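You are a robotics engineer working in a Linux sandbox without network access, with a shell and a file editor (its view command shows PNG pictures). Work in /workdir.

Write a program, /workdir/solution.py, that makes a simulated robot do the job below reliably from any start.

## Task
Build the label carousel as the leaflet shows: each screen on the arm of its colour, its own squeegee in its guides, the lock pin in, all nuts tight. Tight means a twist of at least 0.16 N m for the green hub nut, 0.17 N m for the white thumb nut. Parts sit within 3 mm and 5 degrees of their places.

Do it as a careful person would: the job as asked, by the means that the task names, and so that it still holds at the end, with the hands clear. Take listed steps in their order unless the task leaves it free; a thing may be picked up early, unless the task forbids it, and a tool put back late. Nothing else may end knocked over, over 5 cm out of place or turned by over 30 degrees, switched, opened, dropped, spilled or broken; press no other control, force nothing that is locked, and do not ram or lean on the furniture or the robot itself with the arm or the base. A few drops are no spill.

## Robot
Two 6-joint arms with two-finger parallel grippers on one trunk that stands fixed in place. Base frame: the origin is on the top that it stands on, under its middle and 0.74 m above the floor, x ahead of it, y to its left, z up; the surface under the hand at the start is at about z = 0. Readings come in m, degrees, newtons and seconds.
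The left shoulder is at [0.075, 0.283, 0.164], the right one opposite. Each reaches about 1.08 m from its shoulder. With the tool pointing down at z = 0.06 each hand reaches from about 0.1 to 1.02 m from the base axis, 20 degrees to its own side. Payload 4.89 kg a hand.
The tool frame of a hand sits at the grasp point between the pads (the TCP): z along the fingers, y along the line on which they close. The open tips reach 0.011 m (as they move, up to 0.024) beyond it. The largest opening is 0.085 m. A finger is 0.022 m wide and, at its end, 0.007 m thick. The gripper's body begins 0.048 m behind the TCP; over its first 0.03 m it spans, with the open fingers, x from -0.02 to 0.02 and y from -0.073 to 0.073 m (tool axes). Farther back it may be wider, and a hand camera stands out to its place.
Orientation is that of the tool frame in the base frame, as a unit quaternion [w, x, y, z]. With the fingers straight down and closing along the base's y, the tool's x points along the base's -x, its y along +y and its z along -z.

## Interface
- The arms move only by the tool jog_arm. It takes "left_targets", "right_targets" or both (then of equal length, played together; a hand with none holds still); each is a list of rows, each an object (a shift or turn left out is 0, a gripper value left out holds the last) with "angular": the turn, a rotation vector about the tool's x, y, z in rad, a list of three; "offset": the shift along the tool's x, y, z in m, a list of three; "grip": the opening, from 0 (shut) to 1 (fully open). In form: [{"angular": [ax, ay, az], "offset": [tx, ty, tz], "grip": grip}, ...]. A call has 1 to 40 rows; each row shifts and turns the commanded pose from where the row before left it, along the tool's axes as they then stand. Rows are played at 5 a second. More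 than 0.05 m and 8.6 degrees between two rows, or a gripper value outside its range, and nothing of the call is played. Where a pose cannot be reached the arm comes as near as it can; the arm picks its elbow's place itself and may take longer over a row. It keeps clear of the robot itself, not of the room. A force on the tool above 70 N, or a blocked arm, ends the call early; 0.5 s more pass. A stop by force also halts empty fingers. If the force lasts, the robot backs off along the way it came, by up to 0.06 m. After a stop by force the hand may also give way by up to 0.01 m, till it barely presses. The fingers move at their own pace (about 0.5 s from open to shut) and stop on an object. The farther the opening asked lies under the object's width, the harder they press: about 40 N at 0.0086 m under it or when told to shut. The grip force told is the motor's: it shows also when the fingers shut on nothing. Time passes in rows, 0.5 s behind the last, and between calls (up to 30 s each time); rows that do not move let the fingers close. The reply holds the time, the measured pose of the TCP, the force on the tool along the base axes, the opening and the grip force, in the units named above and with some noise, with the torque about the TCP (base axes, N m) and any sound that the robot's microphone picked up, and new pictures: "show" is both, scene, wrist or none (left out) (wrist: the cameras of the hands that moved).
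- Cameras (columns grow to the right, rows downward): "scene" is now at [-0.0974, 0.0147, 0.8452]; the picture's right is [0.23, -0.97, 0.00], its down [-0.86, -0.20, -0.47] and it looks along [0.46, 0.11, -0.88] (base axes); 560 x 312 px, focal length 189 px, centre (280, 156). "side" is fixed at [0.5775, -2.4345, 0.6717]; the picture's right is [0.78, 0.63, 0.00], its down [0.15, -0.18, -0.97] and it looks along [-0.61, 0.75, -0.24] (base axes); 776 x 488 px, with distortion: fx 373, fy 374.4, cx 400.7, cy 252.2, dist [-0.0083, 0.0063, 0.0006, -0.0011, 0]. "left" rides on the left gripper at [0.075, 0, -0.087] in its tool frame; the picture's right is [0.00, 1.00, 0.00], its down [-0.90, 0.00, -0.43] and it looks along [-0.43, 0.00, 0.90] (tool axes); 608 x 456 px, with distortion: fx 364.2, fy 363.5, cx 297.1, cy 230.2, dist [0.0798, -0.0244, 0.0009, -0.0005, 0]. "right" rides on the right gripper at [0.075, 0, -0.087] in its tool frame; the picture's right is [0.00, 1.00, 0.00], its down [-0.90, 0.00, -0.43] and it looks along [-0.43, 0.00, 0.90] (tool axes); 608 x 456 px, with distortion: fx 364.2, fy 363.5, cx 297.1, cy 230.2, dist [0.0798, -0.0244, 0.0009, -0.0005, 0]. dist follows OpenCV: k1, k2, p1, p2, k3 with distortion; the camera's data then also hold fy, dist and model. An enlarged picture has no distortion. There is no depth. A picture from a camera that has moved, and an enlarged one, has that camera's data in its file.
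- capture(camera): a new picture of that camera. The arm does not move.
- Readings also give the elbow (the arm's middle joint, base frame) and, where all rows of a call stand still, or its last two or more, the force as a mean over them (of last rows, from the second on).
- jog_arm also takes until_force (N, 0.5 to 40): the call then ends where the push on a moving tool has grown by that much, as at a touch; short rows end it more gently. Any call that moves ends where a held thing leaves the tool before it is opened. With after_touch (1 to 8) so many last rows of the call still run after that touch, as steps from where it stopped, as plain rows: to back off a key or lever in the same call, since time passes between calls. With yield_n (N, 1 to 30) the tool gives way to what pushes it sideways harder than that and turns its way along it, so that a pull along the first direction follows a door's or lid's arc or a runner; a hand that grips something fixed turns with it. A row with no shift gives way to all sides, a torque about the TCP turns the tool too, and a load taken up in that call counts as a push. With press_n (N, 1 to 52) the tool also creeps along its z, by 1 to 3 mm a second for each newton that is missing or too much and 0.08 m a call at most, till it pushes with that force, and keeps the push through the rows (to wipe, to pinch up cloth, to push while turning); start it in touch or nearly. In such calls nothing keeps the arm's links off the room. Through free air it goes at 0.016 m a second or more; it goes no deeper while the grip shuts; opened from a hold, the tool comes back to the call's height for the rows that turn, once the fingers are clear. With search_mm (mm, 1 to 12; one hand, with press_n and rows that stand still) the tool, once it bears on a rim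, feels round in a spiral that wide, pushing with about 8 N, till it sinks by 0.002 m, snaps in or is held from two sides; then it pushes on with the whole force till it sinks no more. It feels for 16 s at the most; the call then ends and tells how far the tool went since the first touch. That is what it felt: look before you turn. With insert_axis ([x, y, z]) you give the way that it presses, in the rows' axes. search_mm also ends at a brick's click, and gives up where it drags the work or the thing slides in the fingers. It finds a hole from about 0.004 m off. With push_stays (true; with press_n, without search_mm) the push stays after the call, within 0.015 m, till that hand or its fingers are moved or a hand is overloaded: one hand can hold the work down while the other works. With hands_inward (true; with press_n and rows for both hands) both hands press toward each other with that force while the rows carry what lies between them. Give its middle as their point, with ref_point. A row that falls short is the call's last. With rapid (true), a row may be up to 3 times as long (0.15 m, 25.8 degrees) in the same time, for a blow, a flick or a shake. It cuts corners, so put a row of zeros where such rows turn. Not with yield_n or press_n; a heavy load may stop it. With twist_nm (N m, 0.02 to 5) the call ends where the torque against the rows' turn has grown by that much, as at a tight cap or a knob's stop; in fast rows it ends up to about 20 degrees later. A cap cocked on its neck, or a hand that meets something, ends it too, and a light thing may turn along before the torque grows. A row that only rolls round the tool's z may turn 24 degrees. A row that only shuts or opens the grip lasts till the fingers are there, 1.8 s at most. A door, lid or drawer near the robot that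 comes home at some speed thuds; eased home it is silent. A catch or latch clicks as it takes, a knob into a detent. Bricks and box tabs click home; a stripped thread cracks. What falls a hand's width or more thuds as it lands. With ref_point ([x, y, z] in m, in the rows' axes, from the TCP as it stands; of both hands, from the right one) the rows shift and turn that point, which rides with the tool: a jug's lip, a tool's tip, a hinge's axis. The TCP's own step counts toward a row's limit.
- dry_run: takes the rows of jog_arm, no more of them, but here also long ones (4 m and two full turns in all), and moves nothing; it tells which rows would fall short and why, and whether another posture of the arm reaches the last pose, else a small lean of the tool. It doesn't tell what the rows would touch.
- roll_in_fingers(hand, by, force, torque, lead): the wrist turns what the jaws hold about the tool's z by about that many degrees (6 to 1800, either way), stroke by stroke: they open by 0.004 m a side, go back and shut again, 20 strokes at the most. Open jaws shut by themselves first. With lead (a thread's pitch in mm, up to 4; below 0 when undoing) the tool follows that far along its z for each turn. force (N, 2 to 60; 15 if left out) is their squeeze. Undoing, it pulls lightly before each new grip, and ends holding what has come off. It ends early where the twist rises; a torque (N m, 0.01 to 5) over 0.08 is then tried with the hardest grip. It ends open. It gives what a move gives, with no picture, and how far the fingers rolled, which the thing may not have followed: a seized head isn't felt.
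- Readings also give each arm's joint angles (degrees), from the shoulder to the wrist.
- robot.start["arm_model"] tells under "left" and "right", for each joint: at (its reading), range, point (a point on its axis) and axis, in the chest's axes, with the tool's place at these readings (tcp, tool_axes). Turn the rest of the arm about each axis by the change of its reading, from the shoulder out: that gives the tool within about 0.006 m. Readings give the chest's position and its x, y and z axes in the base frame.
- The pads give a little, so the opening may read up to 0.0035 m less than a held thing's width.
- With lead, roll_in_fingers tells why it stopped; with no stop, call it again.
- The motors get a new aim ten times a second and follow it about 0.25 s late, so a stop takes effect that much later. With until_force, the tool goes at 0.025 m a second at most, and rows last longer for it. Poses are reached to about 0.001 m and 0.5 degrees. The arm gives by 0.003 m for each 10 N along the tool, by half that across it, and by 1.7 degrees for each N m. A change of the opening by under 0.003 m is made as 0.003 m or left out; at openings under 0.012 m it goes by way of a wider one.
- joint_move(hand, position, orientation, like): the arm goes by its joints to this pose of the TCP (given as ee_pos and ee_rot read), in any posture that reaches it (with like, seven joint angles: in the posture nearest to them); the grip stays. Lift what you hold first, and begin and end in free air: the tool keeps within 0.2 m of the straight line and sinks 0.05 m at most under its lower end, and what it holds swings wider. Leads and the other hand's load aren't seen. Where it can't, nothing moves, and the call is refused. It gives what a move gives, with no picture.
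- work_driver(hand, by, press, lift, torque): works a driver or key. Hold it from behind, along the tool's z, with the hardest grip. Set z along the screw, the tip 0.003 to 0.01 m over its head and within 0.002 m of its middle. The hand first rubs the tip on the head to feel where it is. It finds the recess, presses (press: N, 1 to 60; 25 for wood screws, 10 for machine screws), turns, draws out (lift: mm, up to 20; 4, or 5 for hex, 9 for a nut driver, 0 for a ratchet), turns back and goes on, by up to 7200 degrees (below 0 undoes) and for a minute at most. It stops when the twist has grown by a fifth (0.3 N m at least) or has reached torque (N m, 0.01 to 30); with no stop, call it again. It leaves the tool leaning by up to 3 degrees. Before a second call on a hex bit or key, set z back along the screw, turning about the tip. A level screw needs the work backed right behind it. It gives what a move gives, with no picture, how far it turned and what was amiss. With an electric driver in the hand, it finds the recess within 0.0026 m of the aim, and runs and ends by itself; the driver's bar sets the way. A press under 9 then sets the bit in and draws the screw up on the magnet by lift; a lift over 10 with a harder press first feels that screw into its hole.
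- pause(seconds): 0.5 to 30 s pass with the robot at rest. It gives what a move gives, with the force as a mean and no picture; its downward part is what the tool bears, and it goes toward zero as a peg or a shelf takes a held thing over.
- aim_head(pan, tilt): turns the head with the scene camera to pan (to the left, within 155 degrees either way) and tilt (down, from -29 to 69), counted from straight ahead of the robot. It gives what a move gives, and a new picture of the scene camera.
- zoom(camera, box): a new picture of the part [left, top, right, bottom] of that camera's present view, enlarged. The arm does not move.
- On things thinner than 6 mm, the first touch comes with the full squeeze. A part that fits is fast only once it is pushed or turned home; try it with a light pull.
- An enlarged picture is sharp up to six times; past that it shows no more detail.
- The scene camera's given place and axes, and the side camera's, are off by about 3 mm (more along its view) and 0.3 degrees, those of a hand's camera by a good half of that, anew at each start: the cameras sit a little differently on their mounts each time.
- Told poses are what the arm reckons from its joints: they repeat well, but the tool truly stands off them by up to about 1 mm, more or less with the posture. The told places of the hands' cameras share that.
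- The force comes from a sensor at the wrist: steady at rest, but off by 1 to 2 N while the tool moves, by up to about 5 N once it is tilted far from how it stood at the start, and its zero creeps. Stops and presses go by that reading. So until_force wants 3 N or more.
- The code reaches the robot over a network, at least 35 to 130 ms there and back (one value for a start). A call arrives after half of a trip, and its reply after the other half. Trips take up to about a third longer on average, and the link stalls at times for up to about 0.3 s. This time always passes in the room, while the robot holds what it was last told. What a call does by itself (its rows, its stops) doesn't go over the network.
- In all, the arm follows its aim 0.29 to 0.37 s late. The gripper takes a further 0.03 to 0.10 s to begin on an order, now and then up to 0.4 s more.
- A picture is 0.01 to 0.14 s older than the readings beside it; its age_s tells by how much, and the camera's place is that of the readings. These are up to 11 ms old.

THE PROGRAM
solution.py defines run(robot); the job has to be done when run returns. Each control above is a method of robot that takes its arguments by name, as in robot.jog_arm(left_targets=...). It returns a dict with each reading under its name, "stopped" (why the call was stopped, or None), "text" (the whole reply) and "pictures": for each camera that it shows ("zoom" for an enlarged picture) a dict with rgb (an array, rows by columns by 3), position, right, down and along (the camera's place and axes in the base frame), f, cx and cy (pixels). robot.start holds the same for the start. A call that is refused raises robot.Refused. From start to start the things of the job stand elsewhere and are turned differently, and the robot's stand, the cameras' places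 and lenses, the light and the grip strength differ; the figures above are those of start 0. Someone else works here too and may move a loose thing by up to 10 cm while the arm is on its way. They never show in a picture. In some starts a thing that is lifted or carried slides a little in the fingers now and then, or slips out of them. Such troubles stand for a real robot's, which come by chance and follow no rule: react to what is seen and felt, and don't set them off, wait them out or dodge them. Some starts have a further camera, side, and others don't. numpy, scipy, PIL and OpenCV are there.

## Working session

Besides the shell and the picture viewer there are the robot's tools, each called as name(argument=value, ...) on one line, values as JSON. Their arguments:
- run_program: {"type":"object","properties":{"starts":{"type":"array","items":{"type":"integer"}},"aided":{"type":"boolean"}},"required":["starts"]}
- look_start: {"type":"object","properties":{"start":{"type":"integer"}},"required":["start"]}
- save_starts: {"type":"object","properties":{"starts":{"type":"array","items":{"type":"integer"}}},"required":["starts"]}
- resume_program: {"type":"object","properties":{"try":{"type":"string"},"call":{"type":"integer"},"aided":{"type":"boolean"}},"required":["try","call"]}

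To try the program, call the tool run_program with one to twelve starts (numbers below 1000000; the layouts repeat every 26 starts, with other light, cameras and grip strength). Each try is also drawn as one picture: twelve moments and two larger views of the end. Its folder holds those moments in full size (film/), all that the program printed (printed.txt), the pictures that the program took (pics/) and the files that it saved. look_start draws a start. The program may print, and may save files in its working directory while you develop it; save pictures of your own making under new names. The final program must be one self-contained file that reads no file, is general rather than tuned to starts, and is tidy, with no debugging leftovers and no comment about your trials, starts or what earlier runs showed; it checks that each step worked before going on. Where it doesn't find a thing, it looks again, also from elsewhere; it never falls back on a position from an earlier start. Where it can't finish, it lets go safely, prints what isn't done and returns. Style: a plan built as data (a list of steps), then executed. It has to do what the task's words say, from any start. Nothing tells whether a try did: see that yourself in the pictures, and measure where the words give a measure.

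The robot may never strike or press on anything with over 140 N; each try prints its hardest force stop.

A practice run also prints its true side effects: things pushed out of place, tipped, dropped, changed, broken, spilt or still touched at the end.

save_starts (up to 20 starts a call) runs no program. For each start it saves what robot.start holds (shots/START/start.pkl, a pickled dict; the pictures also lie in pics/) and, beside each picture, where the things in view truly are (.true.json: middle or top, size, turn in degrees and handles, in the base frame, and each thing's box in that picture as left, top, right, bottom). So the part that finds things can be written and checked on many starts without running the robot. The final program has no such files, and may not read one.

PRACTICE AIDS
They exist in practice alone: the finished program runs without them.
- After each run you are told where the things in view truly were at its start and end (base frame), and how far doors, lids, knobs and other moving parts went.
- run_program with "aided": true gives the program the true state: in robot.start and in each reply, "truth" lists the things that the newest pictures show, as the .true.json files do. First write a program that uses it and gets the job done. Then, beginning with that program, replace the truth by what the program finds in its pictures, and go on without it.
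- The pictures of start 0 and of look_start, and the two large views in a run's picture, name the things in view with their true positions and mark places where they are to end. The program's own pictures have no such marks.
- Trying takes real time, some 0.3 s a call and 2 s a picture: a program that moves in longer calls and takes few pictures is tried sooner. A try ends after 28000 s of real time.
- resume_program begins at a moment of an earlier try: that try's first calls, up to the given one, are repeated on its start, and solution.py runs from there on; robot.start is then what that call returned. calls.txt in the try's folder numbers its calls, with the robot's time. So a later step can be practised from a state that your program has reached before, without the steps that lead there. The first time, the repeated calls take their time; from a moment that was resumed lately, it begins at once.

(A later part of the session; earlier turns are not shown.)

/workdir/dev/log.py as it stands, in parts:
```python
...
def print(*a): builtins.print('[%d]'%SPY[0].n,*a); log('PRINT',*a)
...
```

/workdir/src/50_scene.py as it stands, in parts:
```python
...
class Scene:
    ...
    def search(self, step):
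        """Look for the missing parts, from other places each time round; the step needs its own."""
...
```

```bash
cd /workdir && cat src/70_job.py
```

```text
# ---------------------------------------------------------------- making way for the carousel

def level(pose):
    return flat(pose[0, 3], pose[1, 3], yaw_of(pose), pose[2, 3])


def slid(before, after):
    """The level motion from one pose to another."""
    return flat(*after[:2, 3], yaw_of(after)) @ inverse(flat(*before[:2, 3], yaw_of(before)))


def usual_grasp(grasp):
    return grasp.cost < SPARE


def upright_grasp(grasp):
    return usual_grasp(grasp) and grasp.tool[2, 2] < -0.999


def suiting(step):
    """The test for a grasp with which a step's part can be mounted."""
    return upright_grasp if step.thread else usual_grasp


class Site(Carrier):
    """Knows where the parts belong, and keeps the way there free."""

    def __init__(self, robot, plan):
        super().__init__(robot, Counter(step.part for step in plan if step.part))
        self.plan = [step for step in plan if step.host]
        self.next_site = None  # where the base is about to go

    def part(self, name):
        return next(part for part in self.parts if part.name == name)

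    def loose(self):
        return [part for part in self.parts if not part.step]

    def mounted(self):
        return [part for part in self.parts if part.step]

    def remaining(self):
        return [step for step in self.plan if not any(step is part.step for part in self.parts)]

    def target(self, step):
        """Where a step's part belongs, by what is known of the part that it goes on."""
        host = next((part for part in self.mounted() if part.name == step.host), self.part("base"))
        pose, seat = host.pose if self.next_site is None else self.next_site, inverse(host.step.seat) @ step.seat
        x, y, _ = apply(pose, seat[:3, 3] * [1, 1, 0.5])
        return flat(x, y, yaw_of(pose @ seat), step.seat[2, 3])

    def goals(self, step):
        """The poses in which a step's part may be let go."""
        return [raised(self.target(step), step.short) @ spin for spin in turns(KINDS[step.part].symmetry)]

    def ghosts(self):
        """The parts that are still to be mounted, where they will be."""
        if not self.mounted():
            return []
        base = [] if self.next_site is None else [(BASE.shape, self.next_site)]
        return base + [(KINDS[step.part].shape, self.target(step)) for step in self.remaining()]

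    # ---- moving loose parts out of the way

    def move_away(self, part):
        """Lay a loose part down where it is in nobody's way and can be taken for its own step."""
        step = next(step for step in self.remaining() if step.part == part.name)
        self.set_aside(part, self.goals(step), suiting(step), self.ghosts())

    def uncover(self, part):
        """Where a loose part cannot be taken for its neighbours, move one of those away."""
        if self.takings(part, self.things(part)):
            return
        others = [other for other in self.loose() if other is not part and other.rest.level < TALL]
        for other in sorted(others, key=lambda other: distances([(other.shape, other.pose)], part.middle))[:4]:
            if self.takings(part, self.things(part, other)) and self.takings(other, self.things(other)):
                return self.move_away(other)

    def make_room(self, step):
        """Move away the loose parts that could no longer be taken after a step."""
        ghost = [(KINDS[step.part].shape, self.target(step))]
        for part in self.loose():
            if part.name != step.part and part.rest.level < TALL and distances(ghost, part.middle) < 0.2:
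                staying = self.things(*self.loose())
                if not self.takings(part, staying + ghost) and self.takings(part, staying):
                    self.uncover(part)
                    self.move_away(part)

    # ---- where the base should stand

    def leeway(self, site):
        """How far the finished carousel keeps from what is fixed, with its base at a site."""
        parts = [(BASE.shape, site)] + [(KINDS[step.part].shape, site @ step.seat) for step in self.plan]
        points = np.vstack([load_balls(shape, pose)[:, :3] for shape, pose in parts if shape.radius > 0.035])
        return distances(self.surroundings() + self.fixtures(), points).min()

    def hardship(self, site):
        """How awkward the worst step is with the base at a site; infinite if the carousel cannot be built."""
        built, worst = self.fixtures() + [(BASE.shape, site)], 0.0 if self.leeway(site) > 4 * MM else np.inf
        for step in itertools.takewhile(lambda _: worst < np.inf, self.plan):
            kind, seat = KINDS[step.part], site @ step.seat
            options = list(filter(suiting(step), grasps(kind.shape, kind.rests[0])))
            ways = self.usable(options, [raised(seat, step.short) @ spin for spin in turns(kind.symmetry)], built)
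            worst = max(worst, min((way[0] for way in ways), default=np.inf))
            built.append((kind.shape, seat))
        return worst

    def better_site(self, base):
        """A near site with room to spare, of those to which the base trails when it is drawn by its block."""
        pivot, middle = shift(-0.15), shift(*BASE.shape.middle)
        sites = [level(base.pose) @ pivot @ turn("z", swing * DEG) @ shift(ahead) @ inverse(pivot)
                 for swing in range(-30, 31, 5) for ahead in np.arange(-0.12, 0.22, 0.03)]
        sites = sorted((site for site in sites if self.leeway(site) > 18 * MM),
                       key=lambda site: apart(site @ middle, base.pose @ middle))[:10]
        costs = [self.hardship(site) + 0.05 * rank for rank, site in enumerate(sites)]
        if min(costs, default=np.inf) == np.inf:
            raise Trouble("there is no site with room for the carousel")
        return sites[int(np.argmin(costs))]

    def drag(self, base, site):
        """Slide the base over the bench by its block, after clearing its way."""
        self.next_site = site
        track = [(base.shape, pose) for pose in line(base.pose, site, 10 * MM)]
        for part in self.loose():
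            if distances(track, load_balls(part.shape, part.pose)[:, :3]).min() < 12 * MM:
                self.uncover(part)
                self.move_away(part)
        self.next_site = None
        way = self.direct(base, [site], usual_grasp)
        if way is None:
            raise Trouble("the base cannot be reached")
        self.seize(way)
        way.arm.feel(site @ inverse(way.arm.load_pose), 4 * MM, 40)
        self.let_go(way.arm)
        self.remeasure(way.arm, base)

    # ---- keeping track of the carousel

    def move_carousel(self, motion):
        for part in self.mounted():
            part.pose = motion @ part.pose

    def find_carousel(self):
        """Look from high above for the carousel, by its uppermost large part."""
        large = [part for part in self.mounted() if part.shape.radius > 0.07]
        key = max(large, key=lambda part: part.step.seat[2, 3])
        rest = Rest(shift(z=key.step.seat[2, 3]), key.step.seat[2, 3] + key.rest.level, 1, [])
        above = (aimed(key.middle, 0.45, heading * DEG, 20 * DEG) for heading in range(-135, 181, 45))
        self.clutter = CLUTTER, shift(z=0.085)
        try:
            for view in self.overlook(above):
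                for pose in candidates(view, key.shape, rest, key.middle[:2] - 0.15, key.middle[:2] + 0.15, 8):
                    found = fit([view], key.shape, pose, 3 * MM)
                    if convincing(view, key.shape, found):
                        return self.move_carousel(slid(key.pose, found.pose))
        finally:
            self.clutter = CLUTTER, np.eye(4)


# ---------------------------------------------------------------- putting parts on the carousel

HOVER = 12 * MM  # a part waits this far above the first thing that it can touch
STROKES, LOOSE = 10, 0.9 * MM  # so many strokes at most run a nut down to this far above its seat
SEATED = np.array([3 * MM, 3 * MM, 0.5 * MM, 0.8 * DEG, 0.8 * DEG, 4 * DEG])
PLACED = np.array([3 * MM, 3 * MM, 4 * MM, 2 * DEG, 2 * DEG, 5 * DEG])


class Job(Site):
    """The skills that the plan's steps name."""

    # ---- what all mounting has in common

    def astray(self, step):
        """The parts that an earlier try has left on a step's seat."""
        middle = apply(self.target(step), KINDS[step.part].shape.middle)
        return [part for part in self.at_hand(step) if norm(part.middle - middle) < 0.03]

    def fetch(self, step):
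        """Get a step's part into a hand, with a grasp that will also do for mounting it; tell which arm."""
        for arm in self.arms:
            if arm.load and arm.offers > 0:
                return arm
        self.empty_hands(self.ghosts())
        self.search(step)
        self.make_room(step)
        for _ in range(3):
            parts = self.astray(step) or self.at_hand(step)
            way = cheapest(filter(None, (self.direct(part, self.goals(step), suiting(step)) for part in parts)))
            if way:
                self.note("way", way)
                if step.thread and self.astray(step):
                    self.unscrew(way, step.thread[0])
                else:
                    self.take(way)
                way.arm.offers = 2
                return way.arm
            part = max(parts, key=lambda part: bool(self.takings(part, self.things(part))))
            if part.rest.level > TALL:
                break
            self.uncover(part)
            self.move_away(part)
        raise Trouble(f"the {step.part} cannot be brought to its place")

    def measure_host(self, host, views, seat):
        found = best_fit(views, host.shape, host.pose, SEATED, shift(*seat), self.things(host))
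        self.note("host", found, host, views)
        if found.score < (0.45 if host.name == "base" else 0.6):  # the base's grey edges are faint
            self.find_carousel()
            raise Trouble(f"the {host.name} is not where it was")
        if host.name == "base":
            self.move_carousel(slid(host.pose, found.pose))
        elif host.name == "rotor":
            self.move_carousel(shift(*(found.pose - host.pose)[:2, 3]))
        host.pose = found.pose

    def line_up(self, arm, step):
        """Hover over the seat, measure the host and the load, and tell the tool's pose when the part is home."""
        part, host, goal = arm.load, self.part(step.host), self.place_for(arm, self.goals(step), self.things())
        arm.offers = 0 if goal is None else arm.offers - 1
        if goal is None:
            raise Trouble(f"the {part.name} cannot be mounted as it is held")
        spin = inverse(raised(self.target(step), step.short)) @ goal
        hover = raised(self.target(step) @ spin @ inverse(arm.load_pose), step.entry + HOVER)
        seat = apply(goal, part.shape.middle * [0.4, 1, 0])
        outlook, views = self.outlook(arm, hover, host, seat), []
        self.travel(arm, outlook)
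        self.check_hold(arm)
        if apart(outlook, hover) > MM:
            views.append(arm.look(around(seat, 0.06)))
            views[0].blockers.append((part.shape, arm.pose @ arm.load_pose))
            arm.glide(hover)
            self.check_hold(arm)
        views.append(arm.look(np.vstack([around(seat, 0.03), apply(arm.pose @ arm.load_pose, part.shape.surround)])))
        if not self.measure_load(arm, views[-1]):
            arm.offers = 0
            raise Trouble(f"the {part.name} has slid too far in the fingers")
        self.measure_host(host, views, seat)
        home = self.target(step) @ spin @ inverse(arm.load_pose)
        arm.settle(raised(home, step.entry + 3 * MM))
        return home

    def lower(self, arm, home, aim, enough):
        """Lower the load toward a height over home; where it catches higher than enough, let it find its way."""
        for coaxing in ({"yield_n": 2}, {"search_mm": 3}, {"yield_n": 2}, None):
            arm.feel(raised(arm.pose, home[2, 3] + aim - arm.pose[2, 3]), 3 * MM, 5)
            self.note("lower", arm, home)
            self.check_hold(arm)
            if arm.pose[2, 3] - home[2, 3] < enough:
                return
            if coaxing:
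                arm.press(8, 3, **coaxing)
        arm.glide(raised(arm.pose, ABOVE), 10 * MM)
        raise Trouble(f"the {arm.load.name} does not go down")

    def push_home(self, part, step):
        """Press a part into its seat with the tips of the shut fingers; tell which arm did it."""
        tips = Grasp(shift(z=part.shape.high[2] + tip_reach(0)) @ POINTING_DOWN, 0)
        seated = raised(level(part.pose), step.seat[2, 3] - part.pose[2, 3])
        choices = self.usable([tips], [seated @ spin for spin in turns(0)], self.things(part))
        if not choices:
            raise Trouble(f"the {part.name} cannot be reached")
        _, arm, _, pose = min(choices, key=lambda choice: choice[0] + 0.5 * self.parked(choice[1]))
        tool = pose @ tips.tool
        self.spread(arm, 0)
        self.travel(arm, raised(tool, 18 * MM))
        arm.feel(tool, 3 * MM, 5)
        for force in (15, 30, 40, 50):
            arm.press(force, 6)
            self.note("lower", arm, tool)
            if arm.pose[2, 3] - tool[2, 3] < 0.6 * MM and force > 15:
                break
        arm.glide(raised(tool, ABOVE))
        arm.grip(40 * MM)
        return arm

    def free_turn(self, arm, opening):
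        """By what angles the empty hand can turn about its axis from where it stands, back and on."""
        angles = np.arange(-35, 36) * 10 * DEG
        postures = arm.joints - np.outer(angles, np.eye(6)[5]) * arm.chain.mirror[1]
        room = self.space(arm, [], opening).clearance(postures)
        blocked = (room < min(0.0, room[35]) - MM) | (np.abs(postures[:, 5]) > 168 * DEG)
        return angles[blocked & (angles < 0)].max() + 10 * DEG, angles[blocked & (angles > 0)].min() - 10 * DEG

    def run_down(self, arm, seat, pitch):
        """Turn the held nut nearly down its stud, in long strokes of the wrist; the fingers end open round it."""
        opening, askew = arm.grasp.width + 2 * GAP, untwist(arm.load_pose @ arm.grasp.tool)
        height = (arm.pose @ arm.load_pose - seat)[2, 3]
        arm.load, askew = None, norm(askew[:2]) > 1.5 * MM or norm(askew[3:5]) > 2.5 * DEG
        for stroke in range(STROKES):
            wanted = 0.0 if askew and stroke == 0 else (height - LOOSE) / pitch * 2 * np.pi
            angle = np.clip(wanted, 0, self.free_turn(arm, opening)[1])
            stopped = arm.spin(angle, pitch, twist_nm=0.12)
            self.note("spin", angle / DEG, stopped, arm.moment, arm.force)
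            height -= pitch * angle / (2 * np.pi)
            arm.grip(opening)
            over = shift(*seat[:3, 3] + (height + arm.grasp.tool[2, 3]) * UP)
            if lean_of(arm.pose @ POINTING_DOWN) > DEG:
                arm.glide(over @ turn("z", yaw_of(arm.pose) + np.pi) @ POINTING_DOWN, 5 * MM)
            back, on = self.free_turn(arm, opening)
            done = stopped or height < LOOSE + 0.1 * pitch or stroke == STROKES - 1
            arm.spin((back + on) / 2 if done else back)
            arm.glide(over @ turn("z", yaw_of(arm.pose) + np.pi) @ POINTING_DOWN)
            if done:
                return
            arm.grip(arm.grasp.width - 6 * MM)

    def tighten(self, arm, pitch, torque):
        """Roll the nut between the open fingers until it resists with the torque; tell whether it did."""
        stops = (arm.roll(720, lead=pitch / MM, torque=torque)["stopped"] or "" for _ in range(4))
        return any("torque asked" in stop for stop in stops)

    def unscrew(self, way, pitch):
        """Take a nut off its stud again."""
        self.seize(way)
        arm, width = way.arm, way.grasp.width
        for _ in range(3):
            arm.roll(-1800, lead=-pitch / MM, torque=0.5)
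            if arm.opening < width + 2 * MM:  # the fingers stay shut on what has come off
                arm.grip(width - 10 * MM)
                arm.glide(raised(arm.pose, ABOVE), 15 * MM)
                return self.check_hold(arm)
        self.let_go(arm)
        raise Trouble(f"the {way.part.name} does not come off its stud")

    def confirm(self, arm, part, step):
        """Look at a part that has been let go, and count it as mounted if it is in its place."""
        target, others, body, seen = self.target(step), self.things(part), part.shape.solids[0].centre, False
        part.pose = supposed = raised(part.pose, target[2, 3] - part.pose[2, 3])
        elsewhere = (aimed(part.middle, 0.25, yaw_of(arm.pose) + k * 70 * DEG, 12 * DEG) for k in range(5))
        for view in itertools.chain([arm.look(part.outline)], itertools.islice(self.overlook(elsewhere, part.outline), 2)):
            found = best_fit([view], part.shape, supposed, PLACED, others=others)
            self.note("placed", found, part, view, target)
            if found.score > 0.6 and found.count > 20:
                seen, part.pose, off = True, found.pose, apply(found.pose, body) - apply(target, body)
                if norm(off[:2]) < 4.5 * MM and abs(off[2]) < 3 * MM and lean_of(found.pose) < 6.5 * DEG:
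                    part.pose, part.step = raised(found.pose, -off[2]), step
                    return
        if not seen:
            self.forget(part, "is not on the carousel")
        raise Trouble(f"the {part.name} does not sit in its place")

    def skew(self, screen):
        """Look from above by what angle a screen is off its arm; the thumb nuts show how the rotor stands."""
        nuts, base = [part for part in self.parts if part.name == "thumb nut"], self.part("base").pose
        above = (level(base) @ turn("z", heading * DEG) @ aimed([0.23 * distance, 0, 0.08], distance, 0, 20 * DEG)
                 for distance in (0.45, 0.35) for heading in (45, -45, 135, -135, 0, 90, -90, 180))
        for view in self.overlook(above, np.vstack([part.outline for part in (screen, *nuts)])):
            seen = {}
            for part in (screen, *nuts):
                found = best_fit([view], part.shape, part.pose, others=self.things(part))
                if convincing(view, part.shape, found, self.things(part)):
                    seen[part] = found.pose
            if screen in seen and len(seen) > 3:
                screen.pose = seen.pop(screen)
                seats, places = np.transpose([(complex(*nut.step.seat[:2, 3]), complex(*pose[:2, 3]))
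                                              for nut, pose in seen.items()])
                rotor = np.angle(np.vdot(seats - seats.mean(), places))
                return wrap(yaw_of(screen.pose) - yaw_of(screen.step.seat) - rotor)
        raise Trouble(f"the {screen.name} is not to be seen")

    def nudge(self, screen, angle):
        """Turn a screen on its dowels: put the open fingers astride a side wall, and push that with one of them."""
        walls = [grasp for grasp in grasps(screen.shape, screen.rest)
                 if abs(grasp.tool[1, 3]) > 0.035 and abs(grasp.tool[1, 1]) > 0.9]
        poses = [raised(screen.pose, 2 * MM) @ shift(x) for x in (0.012, 0, -0.01)]
        choices = self.usable(walls, poses, self.things(screen))
        if not choices:
            return
        _, arm, grasp, pose = min(choices, key=lambda choice: choice[0] + 0.3 * self.parked(choice[1]))
        astride = inverse(screen.pose) @ pose @ grasp.tool
        self.spread(arm, grasp.width + 2 * GAP)
        self.travel(arm, raised(screen.pose @ astride, 45 * MM))
        found = best_fit([arm.look(screen.outline)], screen.shape, screen.pose, others=self.things(screen))
        screen.pose = found.pose if found.score > 0.6 else screen.pose
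        if not arm.feel(screen.pose @ astride, 5 * MM, 5):
            screen.pose = screen.pose @ shift(0.05) @ turn("z", angle) @ shift(-0.05)
            slack = np.copysign((arm.opening - grasp.width) / 2, angle)
            arm.feel(screen.pose @ shift(y=slack) @ astride, MM, 10)
            self.note("nudge", screen.name, found.score, angle / DEG, arm.force)
            arm.glide(screen.pose @ astride)
        arm.glide(raised(arm.pose, ABOVE), 20 * MM)

    # ---- the skills

    def get_ready(self, step):
        """Find the way about the room, check both cameras and look for the base."""
        left = self.arms[1]
        left.chain.low[0] = min(left.joints[0], 0) - 3 * DEG  # further out, its shoulder might meet the base's spindle
        if self.room is None:
            self.find_room()
        for arm in self.arms:
            if arm.mount is None:
                self.calibrate(arm)
        self.find_leaflet()
        self.survey(0.44, ["base"])
        left.chain.low[0] = -left.chain.high[0]

    def set_up(self, step):
        """Leave the base where it stands or, if the carousel cannot be built there, slide it a little."""
        self.next_site = None
        self.empty_hands(self.ghosts())
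        self.search(step)
        base = self.part("base")
        base.step = step
        if self.hardship(level(base.pose)) == np.inf:
            self.drag(base, self.better_site(base))
            if self.hardship(level(base.pose)) == np.inf:
                raise Trouble("there is not yet room round the base")

    def slide_on(self, step):
        arm = self.fetch(step)
        part, home = arm.load, self.line_up(arm, step)
        self.lower(arm, home, step.short or -2 * MM, step.short + 1.8 * MM)
        self.let_go(arm)
        self.confirm(arm, part, step)

    def lock(self, step):
        """Put the pin through the rotor, draw the rotor round by it until it is over the tube, and press it in."""
        if not self.astray(step):
            arm, rotor, base = self.fetch(step), self.part("rotor"), self.part("base")
            pin, home = arm.load, self.line_up(arm, step)
            self.lower(arm, home, 12 * MM, 14 * MM)
            swing = level(rotor.pose) @ turn("z", yaw_of(base.pose) - yaw_of(rotor.pose)) @ inverse(level(rotor.pose))
            arm.glide(shift(*(swing @ home - home)[:3, 3]) @ arm.pose, MM)
            rotor.pose = swing @ rotor.pose
            self.lower(arm, home, step.short, 8.3 * MM)
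            self.let_go(arm)
            pin.pose = raised(self.target(step), step.short)
        pin = self.astray(step)[0]
        self.confirm(self.push_home(pin, step), pin, step)

    def screw_on(self, step):
        """Start a nut on its stud, run it down and tighten it."""
        arm, (pitch, torque) = self.fetch(step), step.thread
        nut, home = arm.load, self.line_up(arm, step)
        self.lower(arm, home, step.entry - 7 * MM, step.entry - 2 * MM)
        nut.pose = seat = self.target(step)
        self.run_down(arm, seat, pitch)
        tight = self.tighten(arm, pitch, torque)
        arm.glide(raised(arm.pose, ABOVE), 20 * MM)
        self.confirm(arm, nut, step)
        if not tight:
            nut.step = None
            raise Trouble(f"the {nut.name} does not become tight")
        host = self.part(step.host)
        host.pose = seat @ inverse(step.seat) @ host.step.seat  # the nut has drawn it level

    def straighten(self, step):
        """The screens have play on their dowels: bring each of them in line with its arm."""
        skews = {screen: self.skew(screen) for screen in (self.part(f"{colour} screen") for colour in COLOURS)}
        crooked = [screen for screen, angle in skews.items() if abs(angle) > 0.9 * DEG]
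        for screen in crooked:
            self.nudge(screen, -skews[screen])
        for screen in crooked:
            if abs(self.skew(screen)) > 1.2 * DEG:
                raise Trouble(f"the {screen.name} is not yet in line with its arm")

    def withdraw(self, step):
        """Leave nothing in the hands, and take both arms away."""
        self.empty_hands([])
        for arm in sorted(self.arms, key=self.parked):
            self.park(arm)

    def attempt(self, step):
        """Carry out a step, and try it again where it goes wrong; tell whether it is done."""
        for self.failures in range(TRIES):
            try:
                step.skill(self, step)
                return True
            except (Trouble, self.arms[0].robot.Refused) as trouble:
                print(f"{describe(step)}: {trouble}")
        return False

    def note(self, *a):
        pass
```

```bash
cd /workdir && cat src/90_plan.py; cat dev/log.py dev/r1.py dev/build.py dev/ed.py dev/x025.py dev/x.py; nproc; free -g
```

```text
# ---------------------------------------------------------------- the plan

# The skill, the part, the part that it goes on, its seat in the base's frame, how far above the seat
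# it first meets something, how far above the seat it is let go, and a nut's pitch and twist.
Step = namedtuple("Step", "skill part host seat entry short thread", defaults=(None, None, np.eye(4), 0.0, 0.0, None))


def on_arm(colour, x, z):
    return turn("z", COLOURS.index(colour) * np.pi / 2) @ shift(x * MM, 0, z * MM)


PLAN = [
    Step(Job.get_ready),
    Step(Job.set_up, "base"),
    Step(Job.slide_on, "bearing ring", "base", shift(z=46 * MM), 48.5 * MM),
    Step(Job.slide_on, "platen", "base", shift(128 * MM, 0, 46 * MM), 10 * MM),
    Step(Job.slide_on, "rotor", "base", shift(z=54 * MM), 40.5 * MM),
    Step(Job.slide_on, "collar", "rotor", shift(z=74 * MM), 20.5 * MM),
    Step(Job.lock, "lock pin", "rotor", shift(LOCK * MM, LOCK * MM, 62 * MM), 19 * MM, 6 * MM),
    Step(Job.screw_on, "hub nut", "rotor", shift(z=82.5 * MM), 12 * MM, thread=(1.25 * MM, 0.24)),
    *(Step(Job.slide_on, f"{colour} screen", "rotor", on_arm(colour, 0, 62), 26 * MM) for colour in COLOURS),
    *(Step(Job.screw_on, "thumb nut", f"{colour} screen", on_arm(colour, 60, 78), 10 * MM, thread=(MM, 0.25))
      for colour in COLOURS),
    *(Step(Job.slide_on, f"{colour} squeegee", f"{colour} screen", on_arm(colour, 160.5, 64), 26 * MM, MM)
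      for colour in COLOURS),
    Step(Job.straighten),
]
LAST = Step(Job.withdraw)
TRIES = 12


def describe(step):
    words = [step.skill.__name__.replace("_", " "), step.part, step.host and f"({step.host})"]
    return " ".join(filter(None, words))


def run(robot):
    job = Job(robot, PLAN)
    undone = list(itertools.dropwhile(job.attempt, PLAN))
    if not job.attempt(LAST):
        undone.append(LAST)
    print("Not done: " + "; ".join(map(describe, undone)) if undone else "The carousel is built.")
import pickle,time,traceback,builtins
np.set_printoptions(precision=2,suppress=True,linewidth=220)
def P(p): return '(%.1f %.1f %.1f yaw %.1f lean %.1f)'%(*(p[:3,3]*1000),yaw_of(p)/DEG,min(lean_of(p),np.pi-lean_of(p))/DEG)
def six(p): return untwist(p)*[1e3,1e3,1e3,57.3,57.3,57.3]
class Spy:
    """counts calls, keeps truth"""
    def __init__(s,robot): s._r=robot; s.start=robot.start; s.n=0; s.truth={}; s.Refused=robot.Refused; s.last=None; s.t=0
    def __getattr__(s,name):
        f=getattr(s._r,name)
        def g(**k):
            if s.n>1500 or s.t>3000: raise SystemExit('dev cap')
            r=f(**k); s.n+=1; s.last=r; s.t=r.get('t',s.t)
            for t in r.get('truth',[]) or []:
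                if 'centre' in t: s.truth[t['name']]=t
            if name!='zoom':
                x=' | '.join(l for l in r['text'].splitlines() if not l.startswith(('left_','right_','chest','t:','head','Played','played','left joints allow','right joints allow')))
                if r.get('stopped') and 'as much as was asked' in r['stopped']: x='touch'
                if x: log('     >',name,{a:b for a,b in k.items() if 'targets' not in a and 'axis' not in a},x[:400])
            return r
        return g
SPY=[None]; LOOKS=[0]
def log(*a):
    with open('log.txt','a') as f: builtins.print('[%d t%.0f c%.0f]'%(SPY[0].n,SPY[0].t,time.process_time()),*a,file=f)
def print(*a): builtins.print('[%d]'%SPY[0].n,*a); log('PRINT',*a)
_look=Arm.look
def look(self,points=None):
    v=_look(self,points); v.n=SPY[0].n
    p=dict(SPY[0].last['pictures']['zoom']); p['rgb']=cv2.imencode('.jpg',p['rgb'][...,::-1],[1,97,cv2.IMWRITE_JPEG_SAMPLING_FACTOR,cv2.IMWRITE_JPEG_SAMPLING_FACTOR_444])[1]
    pickle.dump(dict(p=p,mount=self.mount,tool=self.pose,opening=self.opening,side=self.side,truth=SPY[0].last.get('truth'),load=self.load and (self.load.name,self.load_pose)),open('v%03d.pkl'%v.n,'wb'))
    return v
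Arm.look=look
def overlay(name,view,shape,pose,others=()):
    im=np.ascontiguousarray(view.rgb[...,::-1]); m=match_edges(view,shape,pose,MM,others)
    if m:
        for Q,w in zip(view.project(m.points)[0],inliers(m,max(0.8*MM,2*m.pixel))):
            cv2.circle(im,tuple(int(round(c*16)) for c in Q),16,(0,255,0) if w>0.4 else (0,0,255),-1,cv2.LINE_AA,4)
    cv2.imwrite('o%03d_%s.jpg'%(view.n,name.replace(' ','_')),im)
def note(self,what,*a):
    if what=='way':
        w=a[0]; log('WAY',w.part.name,w.arm.side,'cost %.2f'%w.cost,'pick',P(w.start@w.grasp.tool),'place',P(w.goal@w.grasp.tool))
    elif what=='held':
        f,arm,v=a; c=arm.pose@shift(z=0.015); log('  held score %.2f n %.0f'%(f.score,f.count),'change in tool',six(inverse(c)@f.pose@inverse(arm.pose@arm.load_pose)@c),'opening %.1f'%(arm.opening*1e3)); overlay('held',v,arm.load.shape,f.pose)
    elif what=='host':
        f,host,vs=a; log('  host',host.name,'score %.2f n %.0f'%(f.score,f.count),P(f.pose),'change',six(inverse(host.pose)@f.pose),len(vs),'views')
        for v in vs: overlay('host',v,host.shape,f.pose,self.things(host))
    elif what=='lower':
        arm,home=a; log('  lower off',(arm.pose[:3,3]-home[:3,3])*1e3,'F',arm.force,'M',arm.moment,'open %.1f'%(arm.opening*1e3))
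    elif what=='placed':
        f,part,v,tg=a; log('  placed',part.name,'score %.2f n %.0f'%(f.score,f.count),P(f.pose),'target',P(tg)); overlay('placed',v,part.shape,f.pose,self.things(part))
    elif what=='home': pickle.dump((a[0],[(x.load and self.parts.index(x.load),x.load_pose,x.grasp) for x in self.arms]),open('home.pkl','wb')); save_state(self,'home')
    else: log(what,*a)
Job.note=note
_conv=convincing
def convincing(view,shape,found,others=(),expected=False):
    ok=_conv(view,shape,found,others,expected); name=[k for k in KINDS if KINDS[k].shape is shape][0]
    log('  check',name,P(found.pose),'score %.2f n %.0f col %.2f'%(found.score,found.count,colour_error(view,shape,found.pose,others)),'OK' if ok else 'no')
    overlay(name,view,shape,found.pose,others); return ok
_skew=Job.skew
def skew(self,s):
    a=_skew(self,s); log('SKEW',s.name,'%.2f'%(a/DEG)); return a
Job.skew=skew
_cal=calibrate
def calibrate(views,shape,pose):
    m,f=_cal(views,shape,pose); log('mount',six(m),'rack',P(f.pose),'score %.2f'%f.score,len(views)); return m,f
def save_state(job,tag):
    pickle.dump(dict(room=job.room,parts=[(p.name,p.pose,None,p.step and [s is p.step for s in PLAN].index(True)) for p in job.parts],mounts=[a.mount for a in job.arms],leaflets=job.leaflets),open('state_%s.pkl'%tag,'wb')); log('STATE',tag)
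def load_state(job,f):
    s=pickle.load(open(f,'rb')); job.room=s['room']; job.leaflets=s.get('leaflets',[LEAFLET_STAND])
    job.parts=[Part(n,p,None if k is None else next(s for s in PLAN[k:] if s.part==n)) for n,p,r,k in s['parts']]
    for a,m in zip(job.arms,s['mounts']): a.mount=m
def resumed(robot,start,state=None,call=0):
    """job from a resumed moment"""
    s0=pickle.load(open('/workdir/shots/%d/start.pkl'%(start%26),'rb')); s=dict(robot.start)
    s['arm_model']=s0['arm_model']; s['pictures']=s0['pictures']; s.setdefault('chest position',s0['chest position'])
    robot=SPY[0]=Spy(robot); robot.start=s; robot.n=call
    if 'left_ee_pos' not in s: s.update({k:v for k,v in robot.pause(seconds=0.5).items() if k!='pictures'})
    job=Job(robot,PLAN)
    if state: load_state(job,'/workdir/runs/'+state)
    return robot,job
def show(arm,what=''): log(what,P(arm.pose),'open %.1f'%(arm.opening*1e3),'F',arm.force,'M',np.round(arm.moment,3).tolist(),'q6 %.0f'%(arm.joints[5]/DEG))
def steps(job,first,last=99):
    try:
        for i,step in enumerate(PLAN):
            if first<=i<=last:
                save_state(job,i)
                if not job.attempt(step): print('FAILED',i,step.part); break
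        save_state(job,'end')
    except Exception: print(traceback.format_exc())
def holding(job,run):
    home,loads=pickle.load(open('/workdir/runs/%s/home.pkl'%run,'rb'))
    for a,(k,p,w) in zip(job.arms,loads):
        if k is not None: a.load,a.load_pose,a.grasp=job.parts[k],p,w; return a,home
def run(robot):
    robot=SPY[0]=Spy(robot)
    job=Job(robot,PLAN); steps(job,0); job.attempt(LAST); log('END')
import glob,sys
src=''.join(open(f).read() for f in sorted(glob.glob('/workdir/src/*.py')))
for f in sys.argv[1:]: src+='\n\n'+open('/workdir/dev/'+f).read()
open('/workdir/solution.py','w').write(src); compile(src,'s','exec'); print(src.count('\n'),'lines')
def sub(p,old,new):
    p='/workdir/'+p; s=open(p).read(); assert s.count(old)==1,(p,old[:70],s.count(old)); open(p,'w').write(s.replace(old,new))
def between(p,a,b,new):
    p='/workdir/'+p; s=open(p).read(); assert s.count(a)==1,(p,a,s.count(a)); i=s.index(a); j=len(s) if b is None else s.index(b,i); open(p,'w').write(s[:i]+new+s[j:])
def which_layout(first):
    best=[]
    for n in range(26):
        s=pickle.load(open('/workdir/dev/states/%d.pkl'%n,'rb'))
        b=[p for p in s['parts'] if p[0]=='base']
        if b: best.append((norm(b[0][1][:2,3]-first[:2,3])+0.1*abs(wrap(yaw_of(b[0][1])-yaw_of(first))),n))
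    return min(best)[1]
def nut_check(job):
    for nut in [p for p in job.parts if 'nut' in p.name]:
        options=[g for g in grasps(nut.shape,nut.rest) if upright_grasp(g)]
        poses=[level(nut.pose)@s for s in turns(0)]
        ch=job.usable(options,poses,job.things(nut))
        if not ch: log('NUTCHECK unreachable',nut.name); continue
        _,arm,g,pose=min(ch,key=lambda c:c[0]+0.5*job.parked(c[1]))
        tool=pose@g.tool; job.spread(arm,g.width+2*GAP); job.travel(arm,raised(tool,0.04))
        if not arm.feel(tool,5*MM,5):
            arm.grip(g.width-10*MM); arm.rest(); m0=arm.moment.copy(); y0=yaw_of(arm.pose); out=[]
            for k in range(8):
                arm.jog([{'angular':[0,0,1.0*DEG]},{},{}]); out.append((round(abs(wrap(yaw_of(arm.pose)-y0))/DEG,1),round(float((arm.moment-m0)[2]),3)))
                if abs((arm.moment-m0)[2])>0.2: break
            log('NUTCHECK',nut.name,nut.step.host,out)
            arm.grip(g.width+2*GAP)
        arm.glide(raised(arm.pose,ABOVE),20*MM)
def run(robot):
    robot=SPY[0]=Spy(robot)
    job=Job(robot,PLAN); steps(job,0,0); n=which_layout(job.part('base').pose); log('LAYOUT',n)
    steps(job,1); log('END')
    try:
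        if len(job.mounted())==19:
            if n in (17,20): nut_check(job)
            if n in (18,19):
                k={18:7,19:13}[n]
                p=next(p for p in job.parts if p.step is PLAN[k]); p.step=None; log('REDO',k); print('redo',k,job.attempt(PLAN[k]))
            if n==25:
                p=next(p for p in job.parts if p.step is PLAN[17]); p.step=None; log('DROP')
                poses=next(job.spots(PLATEN.shape,PLATEN.rests[0],job.things()))
                goals=[flat(*poses[0][:2,3],a,0.02)@turn('y',0.45) for a in np.arange(12)*np.pi/6]
                w=job.direct(p,goals,usual_grasp); job.take(w); job.travel(w.arm,w.goal@inverse(w.arm.load_pose)); job.let_go(w.arm)
                try: job.forget(p,'dropped')
                except Trouble: pass
                print('redo',job.attempt(PLAN[17]))
    except Exception: print(traceback.format_exc())
    job.attempt(LAST); log('END2')
def run(robot):
    robot,job=resumed(robot,72,'025_start72/state_20.pkl',774); robot.n=0
    rng=np.random.default_rng(1); out=[]
    def tool(b,r,z,head,lean,flip): return flat(*FEET[1],b,z)@shift(r)@turn('z',head)@POINTING_DOWN@turn('y',lean)@turn('z',flip)
    for arm in job.arms[::-1]:
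        for b in np.array([-100,-70,-40,-10,20,50,80,110] if arm.side=='left' else [-110,-80,-50,-20])*DEG:
          for flip in (0,np.pi):
            try: job.spread(arm,0.032); job.travel(arm,tool(b,0.25,0.2,0,35*DEG,flip))
            except Trouble as t: log('skip',arm.side,b/DEG,flip,t); continue
            sp=job.space(arm,[],0.032); sp.obstacles=sp.obstacles[:4]; n=0
            for k in range(200):
                z=rng.uniform(0.025,0.13); h=rng.uniform(-0.6,0.6); l=rng.choice([15,24,36,43,55])*DEG; bb=b+rng.uniform(-0.25,0.25)
                rs=np.arange(0.2,0.08,-0.001); c=sp.clearance(arm.chain.solve([tool(bb,r,z,h,l,flip) for r in rs]))
                if c[0]<0.005 or (c>0).all(): continue
                r0=rs[(c<=0).argmax()]
                if r0>0.14: continue
                poses=[tool(bb,0.2,z,h,l,flip)]+[tool(bb,r0+0.02-0.001*i,z,h,l,flip) for i in range(38)]
                text=robot._r.dry_run(**{arm.side+'_targets':arm.rows(poses)})['text']
                m=re.search(r"fall short: row (\d+)",text); row=int(m[1]) if m else None
                out.append((arm.side,poses,row,text[:300])); n+=1
                if n>=14: break
    pickle.dump(out,open('probe.pkl','wb')); print(len(out))
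2
               total        used        free      shared  buff/cache   available
Mem:               3           0           3           0           0           3
Swap:              0           0           0
```

```bash
cd /workdir && cat dev/replay.py dev/lg.sh dev/t6.py dev/all6.sh dev/t8.py; ls runs; ls runs/025_start97 | head -30
```

```text
exec(open('/workdir/dev/plan_lib.py').read())
_l=open('/workdir/dev/log.py').read()
exec(_l.split('class Spy')[0]); exec('def load_state'+_l.split('def load_state')[1].split('def resumed')[0]); exec('def overlay'+_l.split('def overlay')[1].split('def note')[0].replace("'o%03d","'/tmp/o%03d"))
def getview(run,n,mount=None):
    d=load(f'/workdir/runs/{run}/v{n:03d}.pkl'); p=dict(d['p']); p['rgb']=cv2.imdecode(p['rgb'],1)[...,::-1].copy()
    m=mount if mount is not None else d['mount'] if d['mount'] is not None else np.eye(4)
    v=View(p,m); v.blockers=[(finger_shape(d['opening']),d['tool'])]; v.n=n; v.d=d; return v
def numbers(run): return sorted(int(os.path.basename(f)[1:-4]) for f in glob.glob(f'/workdir/runs/{run}/v[0-9]*.pkl'))
#!/bin/bash
# lg.sh run [from] [to]: compact log
grep -v "check.*no$\|joints allow a turn about the tool's z of: \[[-0-9., ]*\]$\|touch$\|mount \[" /workdir/runs/$1*/log.txt | awk -v a=${2:-0} -v b=${3:-99999} '{n=substr($1,2)+0; if(n>=a&&n<=b) print}' | cut -c1-${W:-210}
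# offline dry planning over saved survey states (layout numbers): simulates the whole plan without a robot
exec(open('/workdir/dev/map.py').read().split("if __name__=='__main__':\n    ims")[0])
def short(n): return ''.join(x[:3] for x in n.split()).replace('thunut','tn').replace('squ','Q').replace('scr','S')
def dry(job,first=2):
    out=[]
    def fake_aside(part,goals,suits,ghosts):
        w=job.detour(part,goals,suits,ghosts)
        if w is None: raise Trouble(part.name+' cannot be reached')
        out.append('<%s %s%.1f%s>'%(short(part.name),w.arm.side[0],w.cost,('/' if w.grasp.slant else '')+(' side%.0f'%(1e3*norm(sidestep(part)[:2,3])) if sidestep(part)[:2,3].any() else ''))); part.pose=w.goal
    job.set_aside=fake_aside; job.search=lambda s:None
    W=[]
    job.take=lambda w:W.append(w)
    def fake_seize(w): out.append('DRAG'+w.arm.side[0]+str(six(inverse(w.part.pose@shift(0.061))@w.goal@shift(0.061)).round()[[0,1,5]])); w.part.pose=w.goal; w.arm.load_pose=np.eye(4)
    job.seize=fake_seize; job.let_go=lambda a:None; job.remeasure=lambda a,p:0
    for a in job.arms: a.feel=lambda *a:None
    try: job.set_up(PLAN[1]); out.append('h%.2f l%.0f'%(job.hardship(job.part('base').pose),job.leeway(job.part('base').pose)*1e3))
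    except Trouble as t: out.append('FAIL site %s'%t); return out
    for step in PLAN[first:]:
        if not any(p.name==step.part for p in job.loose()): continue
        try: job.fetch(step); w=W[-1]
        except Trouble as t: out.append('FAIL %s: %s'%(step.part,t)); break
        if sidestep(w.part)[:2,3].any(): out.append('side%.0f'%(1e3*norm(sidestep(w.part)[:2,3])))
        if w.cost>1.2 or ('squee' in step.part and w.grasp.width<0.02): out.append('%s:%s%.1f'%(short(step.part),w.arm.side[0],w.cost))
        w.part.pose=job.target(step); w.part.step=step
        for a in job.arms: a.joints=PARKING[a.side]+(0.3 if a is w.arm else 0)
    else:
        for c in COLOURS:
            s=job.part(c+' screen'); walls=[g for g in grasps(s.shape,s.rest) if abs(g.tool[1,3])>0.035 and abs(g.tool[1,1])>0.9]
            ch=job.usable(walls,[raised(s.pose,2*MM)@shift(x) for x in (0.012,0,-0.01)],job.things(s)); b=min(ch,key=lambda c:c[0],default=None)
            out.append('n%s%.1f'%(b[1].side[0],b[0]-1) if b else 'NONUDGE')
        base=job.part('base').pose
        ab=[level(base)@turn("z",h*DEG)@aimed([0.23*d,0,0.08],d,0,20*DEG) for d in (0.45,0.35) for h in (45,-45,135,-135,0,90,-90,180)]
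        out.append('v'+'/'.join(str(int((job.space(a,job.things()+[job.clutter],0.07).clearance(a.chain.solve(ab),BERTH)>0).sum())) for a in job.arms))
    return out
def culprit(job,arm,tool,opening,obst):
    q=arm.chain.solve(tool)
    if not np.isfinite(q).all(): return 'noIK'
    if arm.chain.margin(q)[0]<0: return 'range'
    out=[]
    for sh,po in job.surroundings()+obst+[(TABLE,np.eye(4))]:
        sp=job.space(arm,[],opening); sp.obstacles=Space(arm.chain,sp.hand,[(sh,po)],sp.other_arm).obstacles; sp.other_arm=(sp.other_arm[0]+5,sp.other_arm[1])
        c=sp._clearance(q,0)[0]; sp.obstacles=[]
        if c<=0 and c<sp._clearance(q,0)[0]: out.append('%s%.0f'%(([short(k) for k in KINDS if KINDS[k].shape is sh]+[k[:4] for k in ('WALLS','LEAFLET','TABLE') if globals()[k] is sh]+['ROBO']*(sh in ROBOT_FRAME)+['fix'])[0],c*1e3))
    sp=job.space(arm,[],opening); sp.obstacles=[]; c=sp._clearance(q,0)[0]
    if c<=0: out.append('arms%.0f'%(c*1e3))
    return '+'.join(out) or 'ok'
def why(job,part,poses=None):
    for arm in job.arms:
        r=Counter(culprit(job,arm,p@g.tool,g.width+2*GAP,job.things(part))+'/'+culprit(job,arm,raised(p@g.tool,ABOVE),g.width+2*GAP,job.things(part)) for g in grasps(part.shape,part.rest) for p in (poses or alike(part.pose,part.rest))[::3 if not part.rest.symmetry else 1])
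        print('  ',arm.side,dict(sorted(r.items(),key=lambda kv:len(kv[0]))[:24]))
if __name__=='__main__':
  for n in map(int,sys.argv[1:]):
    job=layout(n); t=time.time()
    print(n,' '.join(dry(job)),'%.0fs'%(time.time()-t),flush=True)
#!/bin/bash
# dry-plan layouts on two cores -> /tmp/all6.txt
cd /workdir; L=${@:-$(seq 0 25)}; echo $L | tr ' ' '\n' | OMP_NUM_THREADS=1 OPENBLAS_NUM_THREADS=1 xargs -P2 -n1 timeout 400 python dev/t6.py > /tmp/all6.txt 2>&1; sort -n /tmp/all6.txt
# offline: rank of the true pose among the candidates, for all kinds, in the saved wide views; completes the states with the pin
exec(open('/workdir/dev/t7.py').read().split("if __name__=='__main__':\n    job=getjob")[0])
from collections import defaultdict
R=defaultdict(list)
for n in map(int,sys.argv[1:]):
    run='016_start%d'%n; job=getjob(run+'/state_0.pkl'); T=truth_of(n%26)
    area=apply(job.room, [[*corner, 0] for corner in zip(*BENCH)])[:, :2]
    views=[v for v in (getview(run,k) for k in numbers(run)[10:]) if v.f<400][:8]
    if not any(p.name=='lock pin' for p in job.parts):
        best=None
        for v in views:
            for g in candidates(v,PIN.shape,PIN.rests[0],*area,4):
                f=fit(views,PIN.shape,g,3*MM); e=colour_error(v,PIN.shape,f.pose)
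                if e<0.9 and (best is None or f.count*f.score>best.count*best.score): best=f
        print(n,'pin',(best.pose[:3,3]*1e3).round(),best.score,[t['centre'] for t in T if 'lock pin' in t['name']][:1])
        s=load('/workdir/runs/%s/state_0.pkl'%run); s['parts'].append(('lock pin',best.pose,0,None)); pickle.dump(s,open('/workdir/runs/%s/state_1.pkl'%run,'wb'))
        job.parts.append(Part('lock pin',best.pose,PIN.rests[0]))
    for v in views[:5]:
        for name in {p.name for p in job.parts if 'squee' not in p.name}:
            ps=[p for p in job.parts if p.name==name and v.sees(apply(p.pose,p.shape.corners),border=5).all()]
            if not ps: continue
            c=candidates(v,ps[0].shape,ps[0].rest,*area,60)
            for p in ps:
                r=[i for i,g in enumerate(c) if min(norm(apply(g,p.shape.corners)-apply(a,p.shape.corners)).max() for a in alike(p.pose,p.rest))<0.009]
                R[name].append(r[0] if r else 99)
for k,v in sorted(R.items()): print(k,sorted(v))
003_start1
004_start0
005_start0
006_start0
007_start0
008_start0
009_start0
010_start1
010_start13
010_start14
010_start17
010_start18
010_start19
010_start2
010_start4
010_start6
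010_start8
011_start0
012_start0
013_start0
014_start0
015_start0
016_start29
016_start31
016_start33
016_start35
016_start36
016_start37
016_start38
016_start41
016_start42
017_start0
018_start46
018_start47
018_start48
018_start49
018_start50
018_start51
019_start58
019_start63
020_start58
021_start53
021_start71
021_start84
021_start89
022_start0
023_start0
024_start115
024_start32
024_start39
024_start43
024_start55
024_start74
025_start44
025_start65
025_start69
025_start72
025_start77
025_start97
026_start72
027_start72
028_start72
029_start72
030_start72
031_start72
032_start72
calls.txt
film
film.png
log.txt
o045_platen.jpg
o046_collar.jpg
o047_bearing_ring.jpg
o048_lock_pin.jpg
o049_black_screen.jpg
o050_base.jpg
o051_hub_nut.jpg
o052_yellow_screen.jpg
o053_thumb_nut.jpg
o054_thumb_nut.jpg
o055_thumb_nut.jpg
o056_thumb_nut.jpg
o060_yellow_screen.jpg
o064_blue_screen.jpg
o065_red_screen.jpg
o066_rotor.jpg
o070_bearing_ring.jpg
o080_held.jpg
o080_host.jpg
o087_placed.jpg
o092_platen.jpg
o102_held.jpg
o109_platen.jpg
o113_platen.jpg
o122_host.jpg
o124_held.jpg
```

```bash
cd /workdir && cat runs/02[145]_*/log.txt | grep '  check' | grep OK | python3 -c "
import sys,re,collections,numpy as np
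d=collections.defaultdict(list)
for l in sys.stdin:
    m=re.search(r'check (.*?) \(.*score ([\d.]+) n (\d+) col ([\d.inf]+)',l); d[m[1]].append((float(m[2]),float(m[4])))
for k,v in d.items():
    v=np.array(v); print(k,len(v),np.sort(v[:,0])[:10],np.median(v[:,0]),'col',np.sort(v[:,1])[-5:])
"
```

```text
bearing ring 30 [0.91 0.94 0.95 0.95 0.95 0.96 0.96 0.96 0.97 0.97] 0.97 col [0.51 0.52 0.53 0.58 1.1 ]
collar 44 [0.7  0.72 0.73 0.74 0.76 0.76 0.77 0.77 0.77 0.78] 0.98 col [0.62 0.97 1.19 1.54 1.58]
blue screen 56 [0.8  0.8  0.81 0.81 0.81 0.81 0.81 0.81 0.81 0.82] 0.89 col [0.68 0.68 0.68 0.68 0.69]
yellow screen 75 [0.73 0.76 0.8  0.81 0.81 0.81 0.81 0.81 0.81 0.81] 0.85 col [0.64 0.69 0.7  1.4  1.56]
black screen 81 [0.55 0.56 0.56 0.57 0.58 0.6  0.61 0.61 0.63 0.65] 0.86 col [0.59 0.62 0.63 0.66 0.7 ]
platen 40 [0.78 0.93 0.95 0.95 0.95 0.96 0.96 0.96 0.97 0.97] 0.98 col [0.53 0.55 0.56 0.56 0.63]
red screen 101 [0.81 0.81 0.81 0.81 0.81 0.82 0.82 0.82 0.82 0.82] 0.89 col [0.74 0.8  0.83 0.85 0.98]
rotor 30 [0.77 0.79 0.8  0.81 0.82 0.82 0.82 0.82 0.82 0.83] 0.87 col [0.59 0.59 0.69 0.7  0.79]
base 31 [0.56 0.57 0.6  0.68 0.69 0.7  0.7  0.73 0.73 0.73] 0.76 col [0.59 0.61 0.62 0.64 0.64]
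lock pin 54 [0.75 0.78 0.79 0.8  0.8  0.8  0.81 0.81 0.81 0.81] 0.855 col [0.64 0.66 0.66 0.67 1.56]
thumb nut 647 [0.68 0.68 0.68 0.69 0.69 0.69 0.69 0.69 0.69 0.69] 0.92 col [1.34 1.37 1.43 1.46 1.48]
hub nut 32 [0.91 0.92 0.93 0.93 0.93 0.93 0.93 0.93 0.93 0.93] 0.93 col [0.78 0.86 0.92 1.26 1.37]
yellow squeegee 11 [0.84 0.86 0.94 0.95 0.96 0.97 0.98 0.98 0.99 0.99] 0.97 col [0.51 0.54 0.59 0.79 0.92]
red squeegee 10 [0.78 0.94 0.94 0.96 0.96 0.97 0.98 0.98 0.99 0.99] 0.965 col [0.46 0.47 0.49 0.49 0.57]
blue squeegee 8 [0.95 0.95 0.96 0.98 0.99 0.99 0.99 0.99] 0.985 col [0.4  0.44 0.47 0.64 0.72]
black squeegee 8 [0.89 0.93 0.94 0.94 0.96 0.98 0.99 0.99] 0.95 col [0.29 0.35 0.36 0.49 0.56]
```

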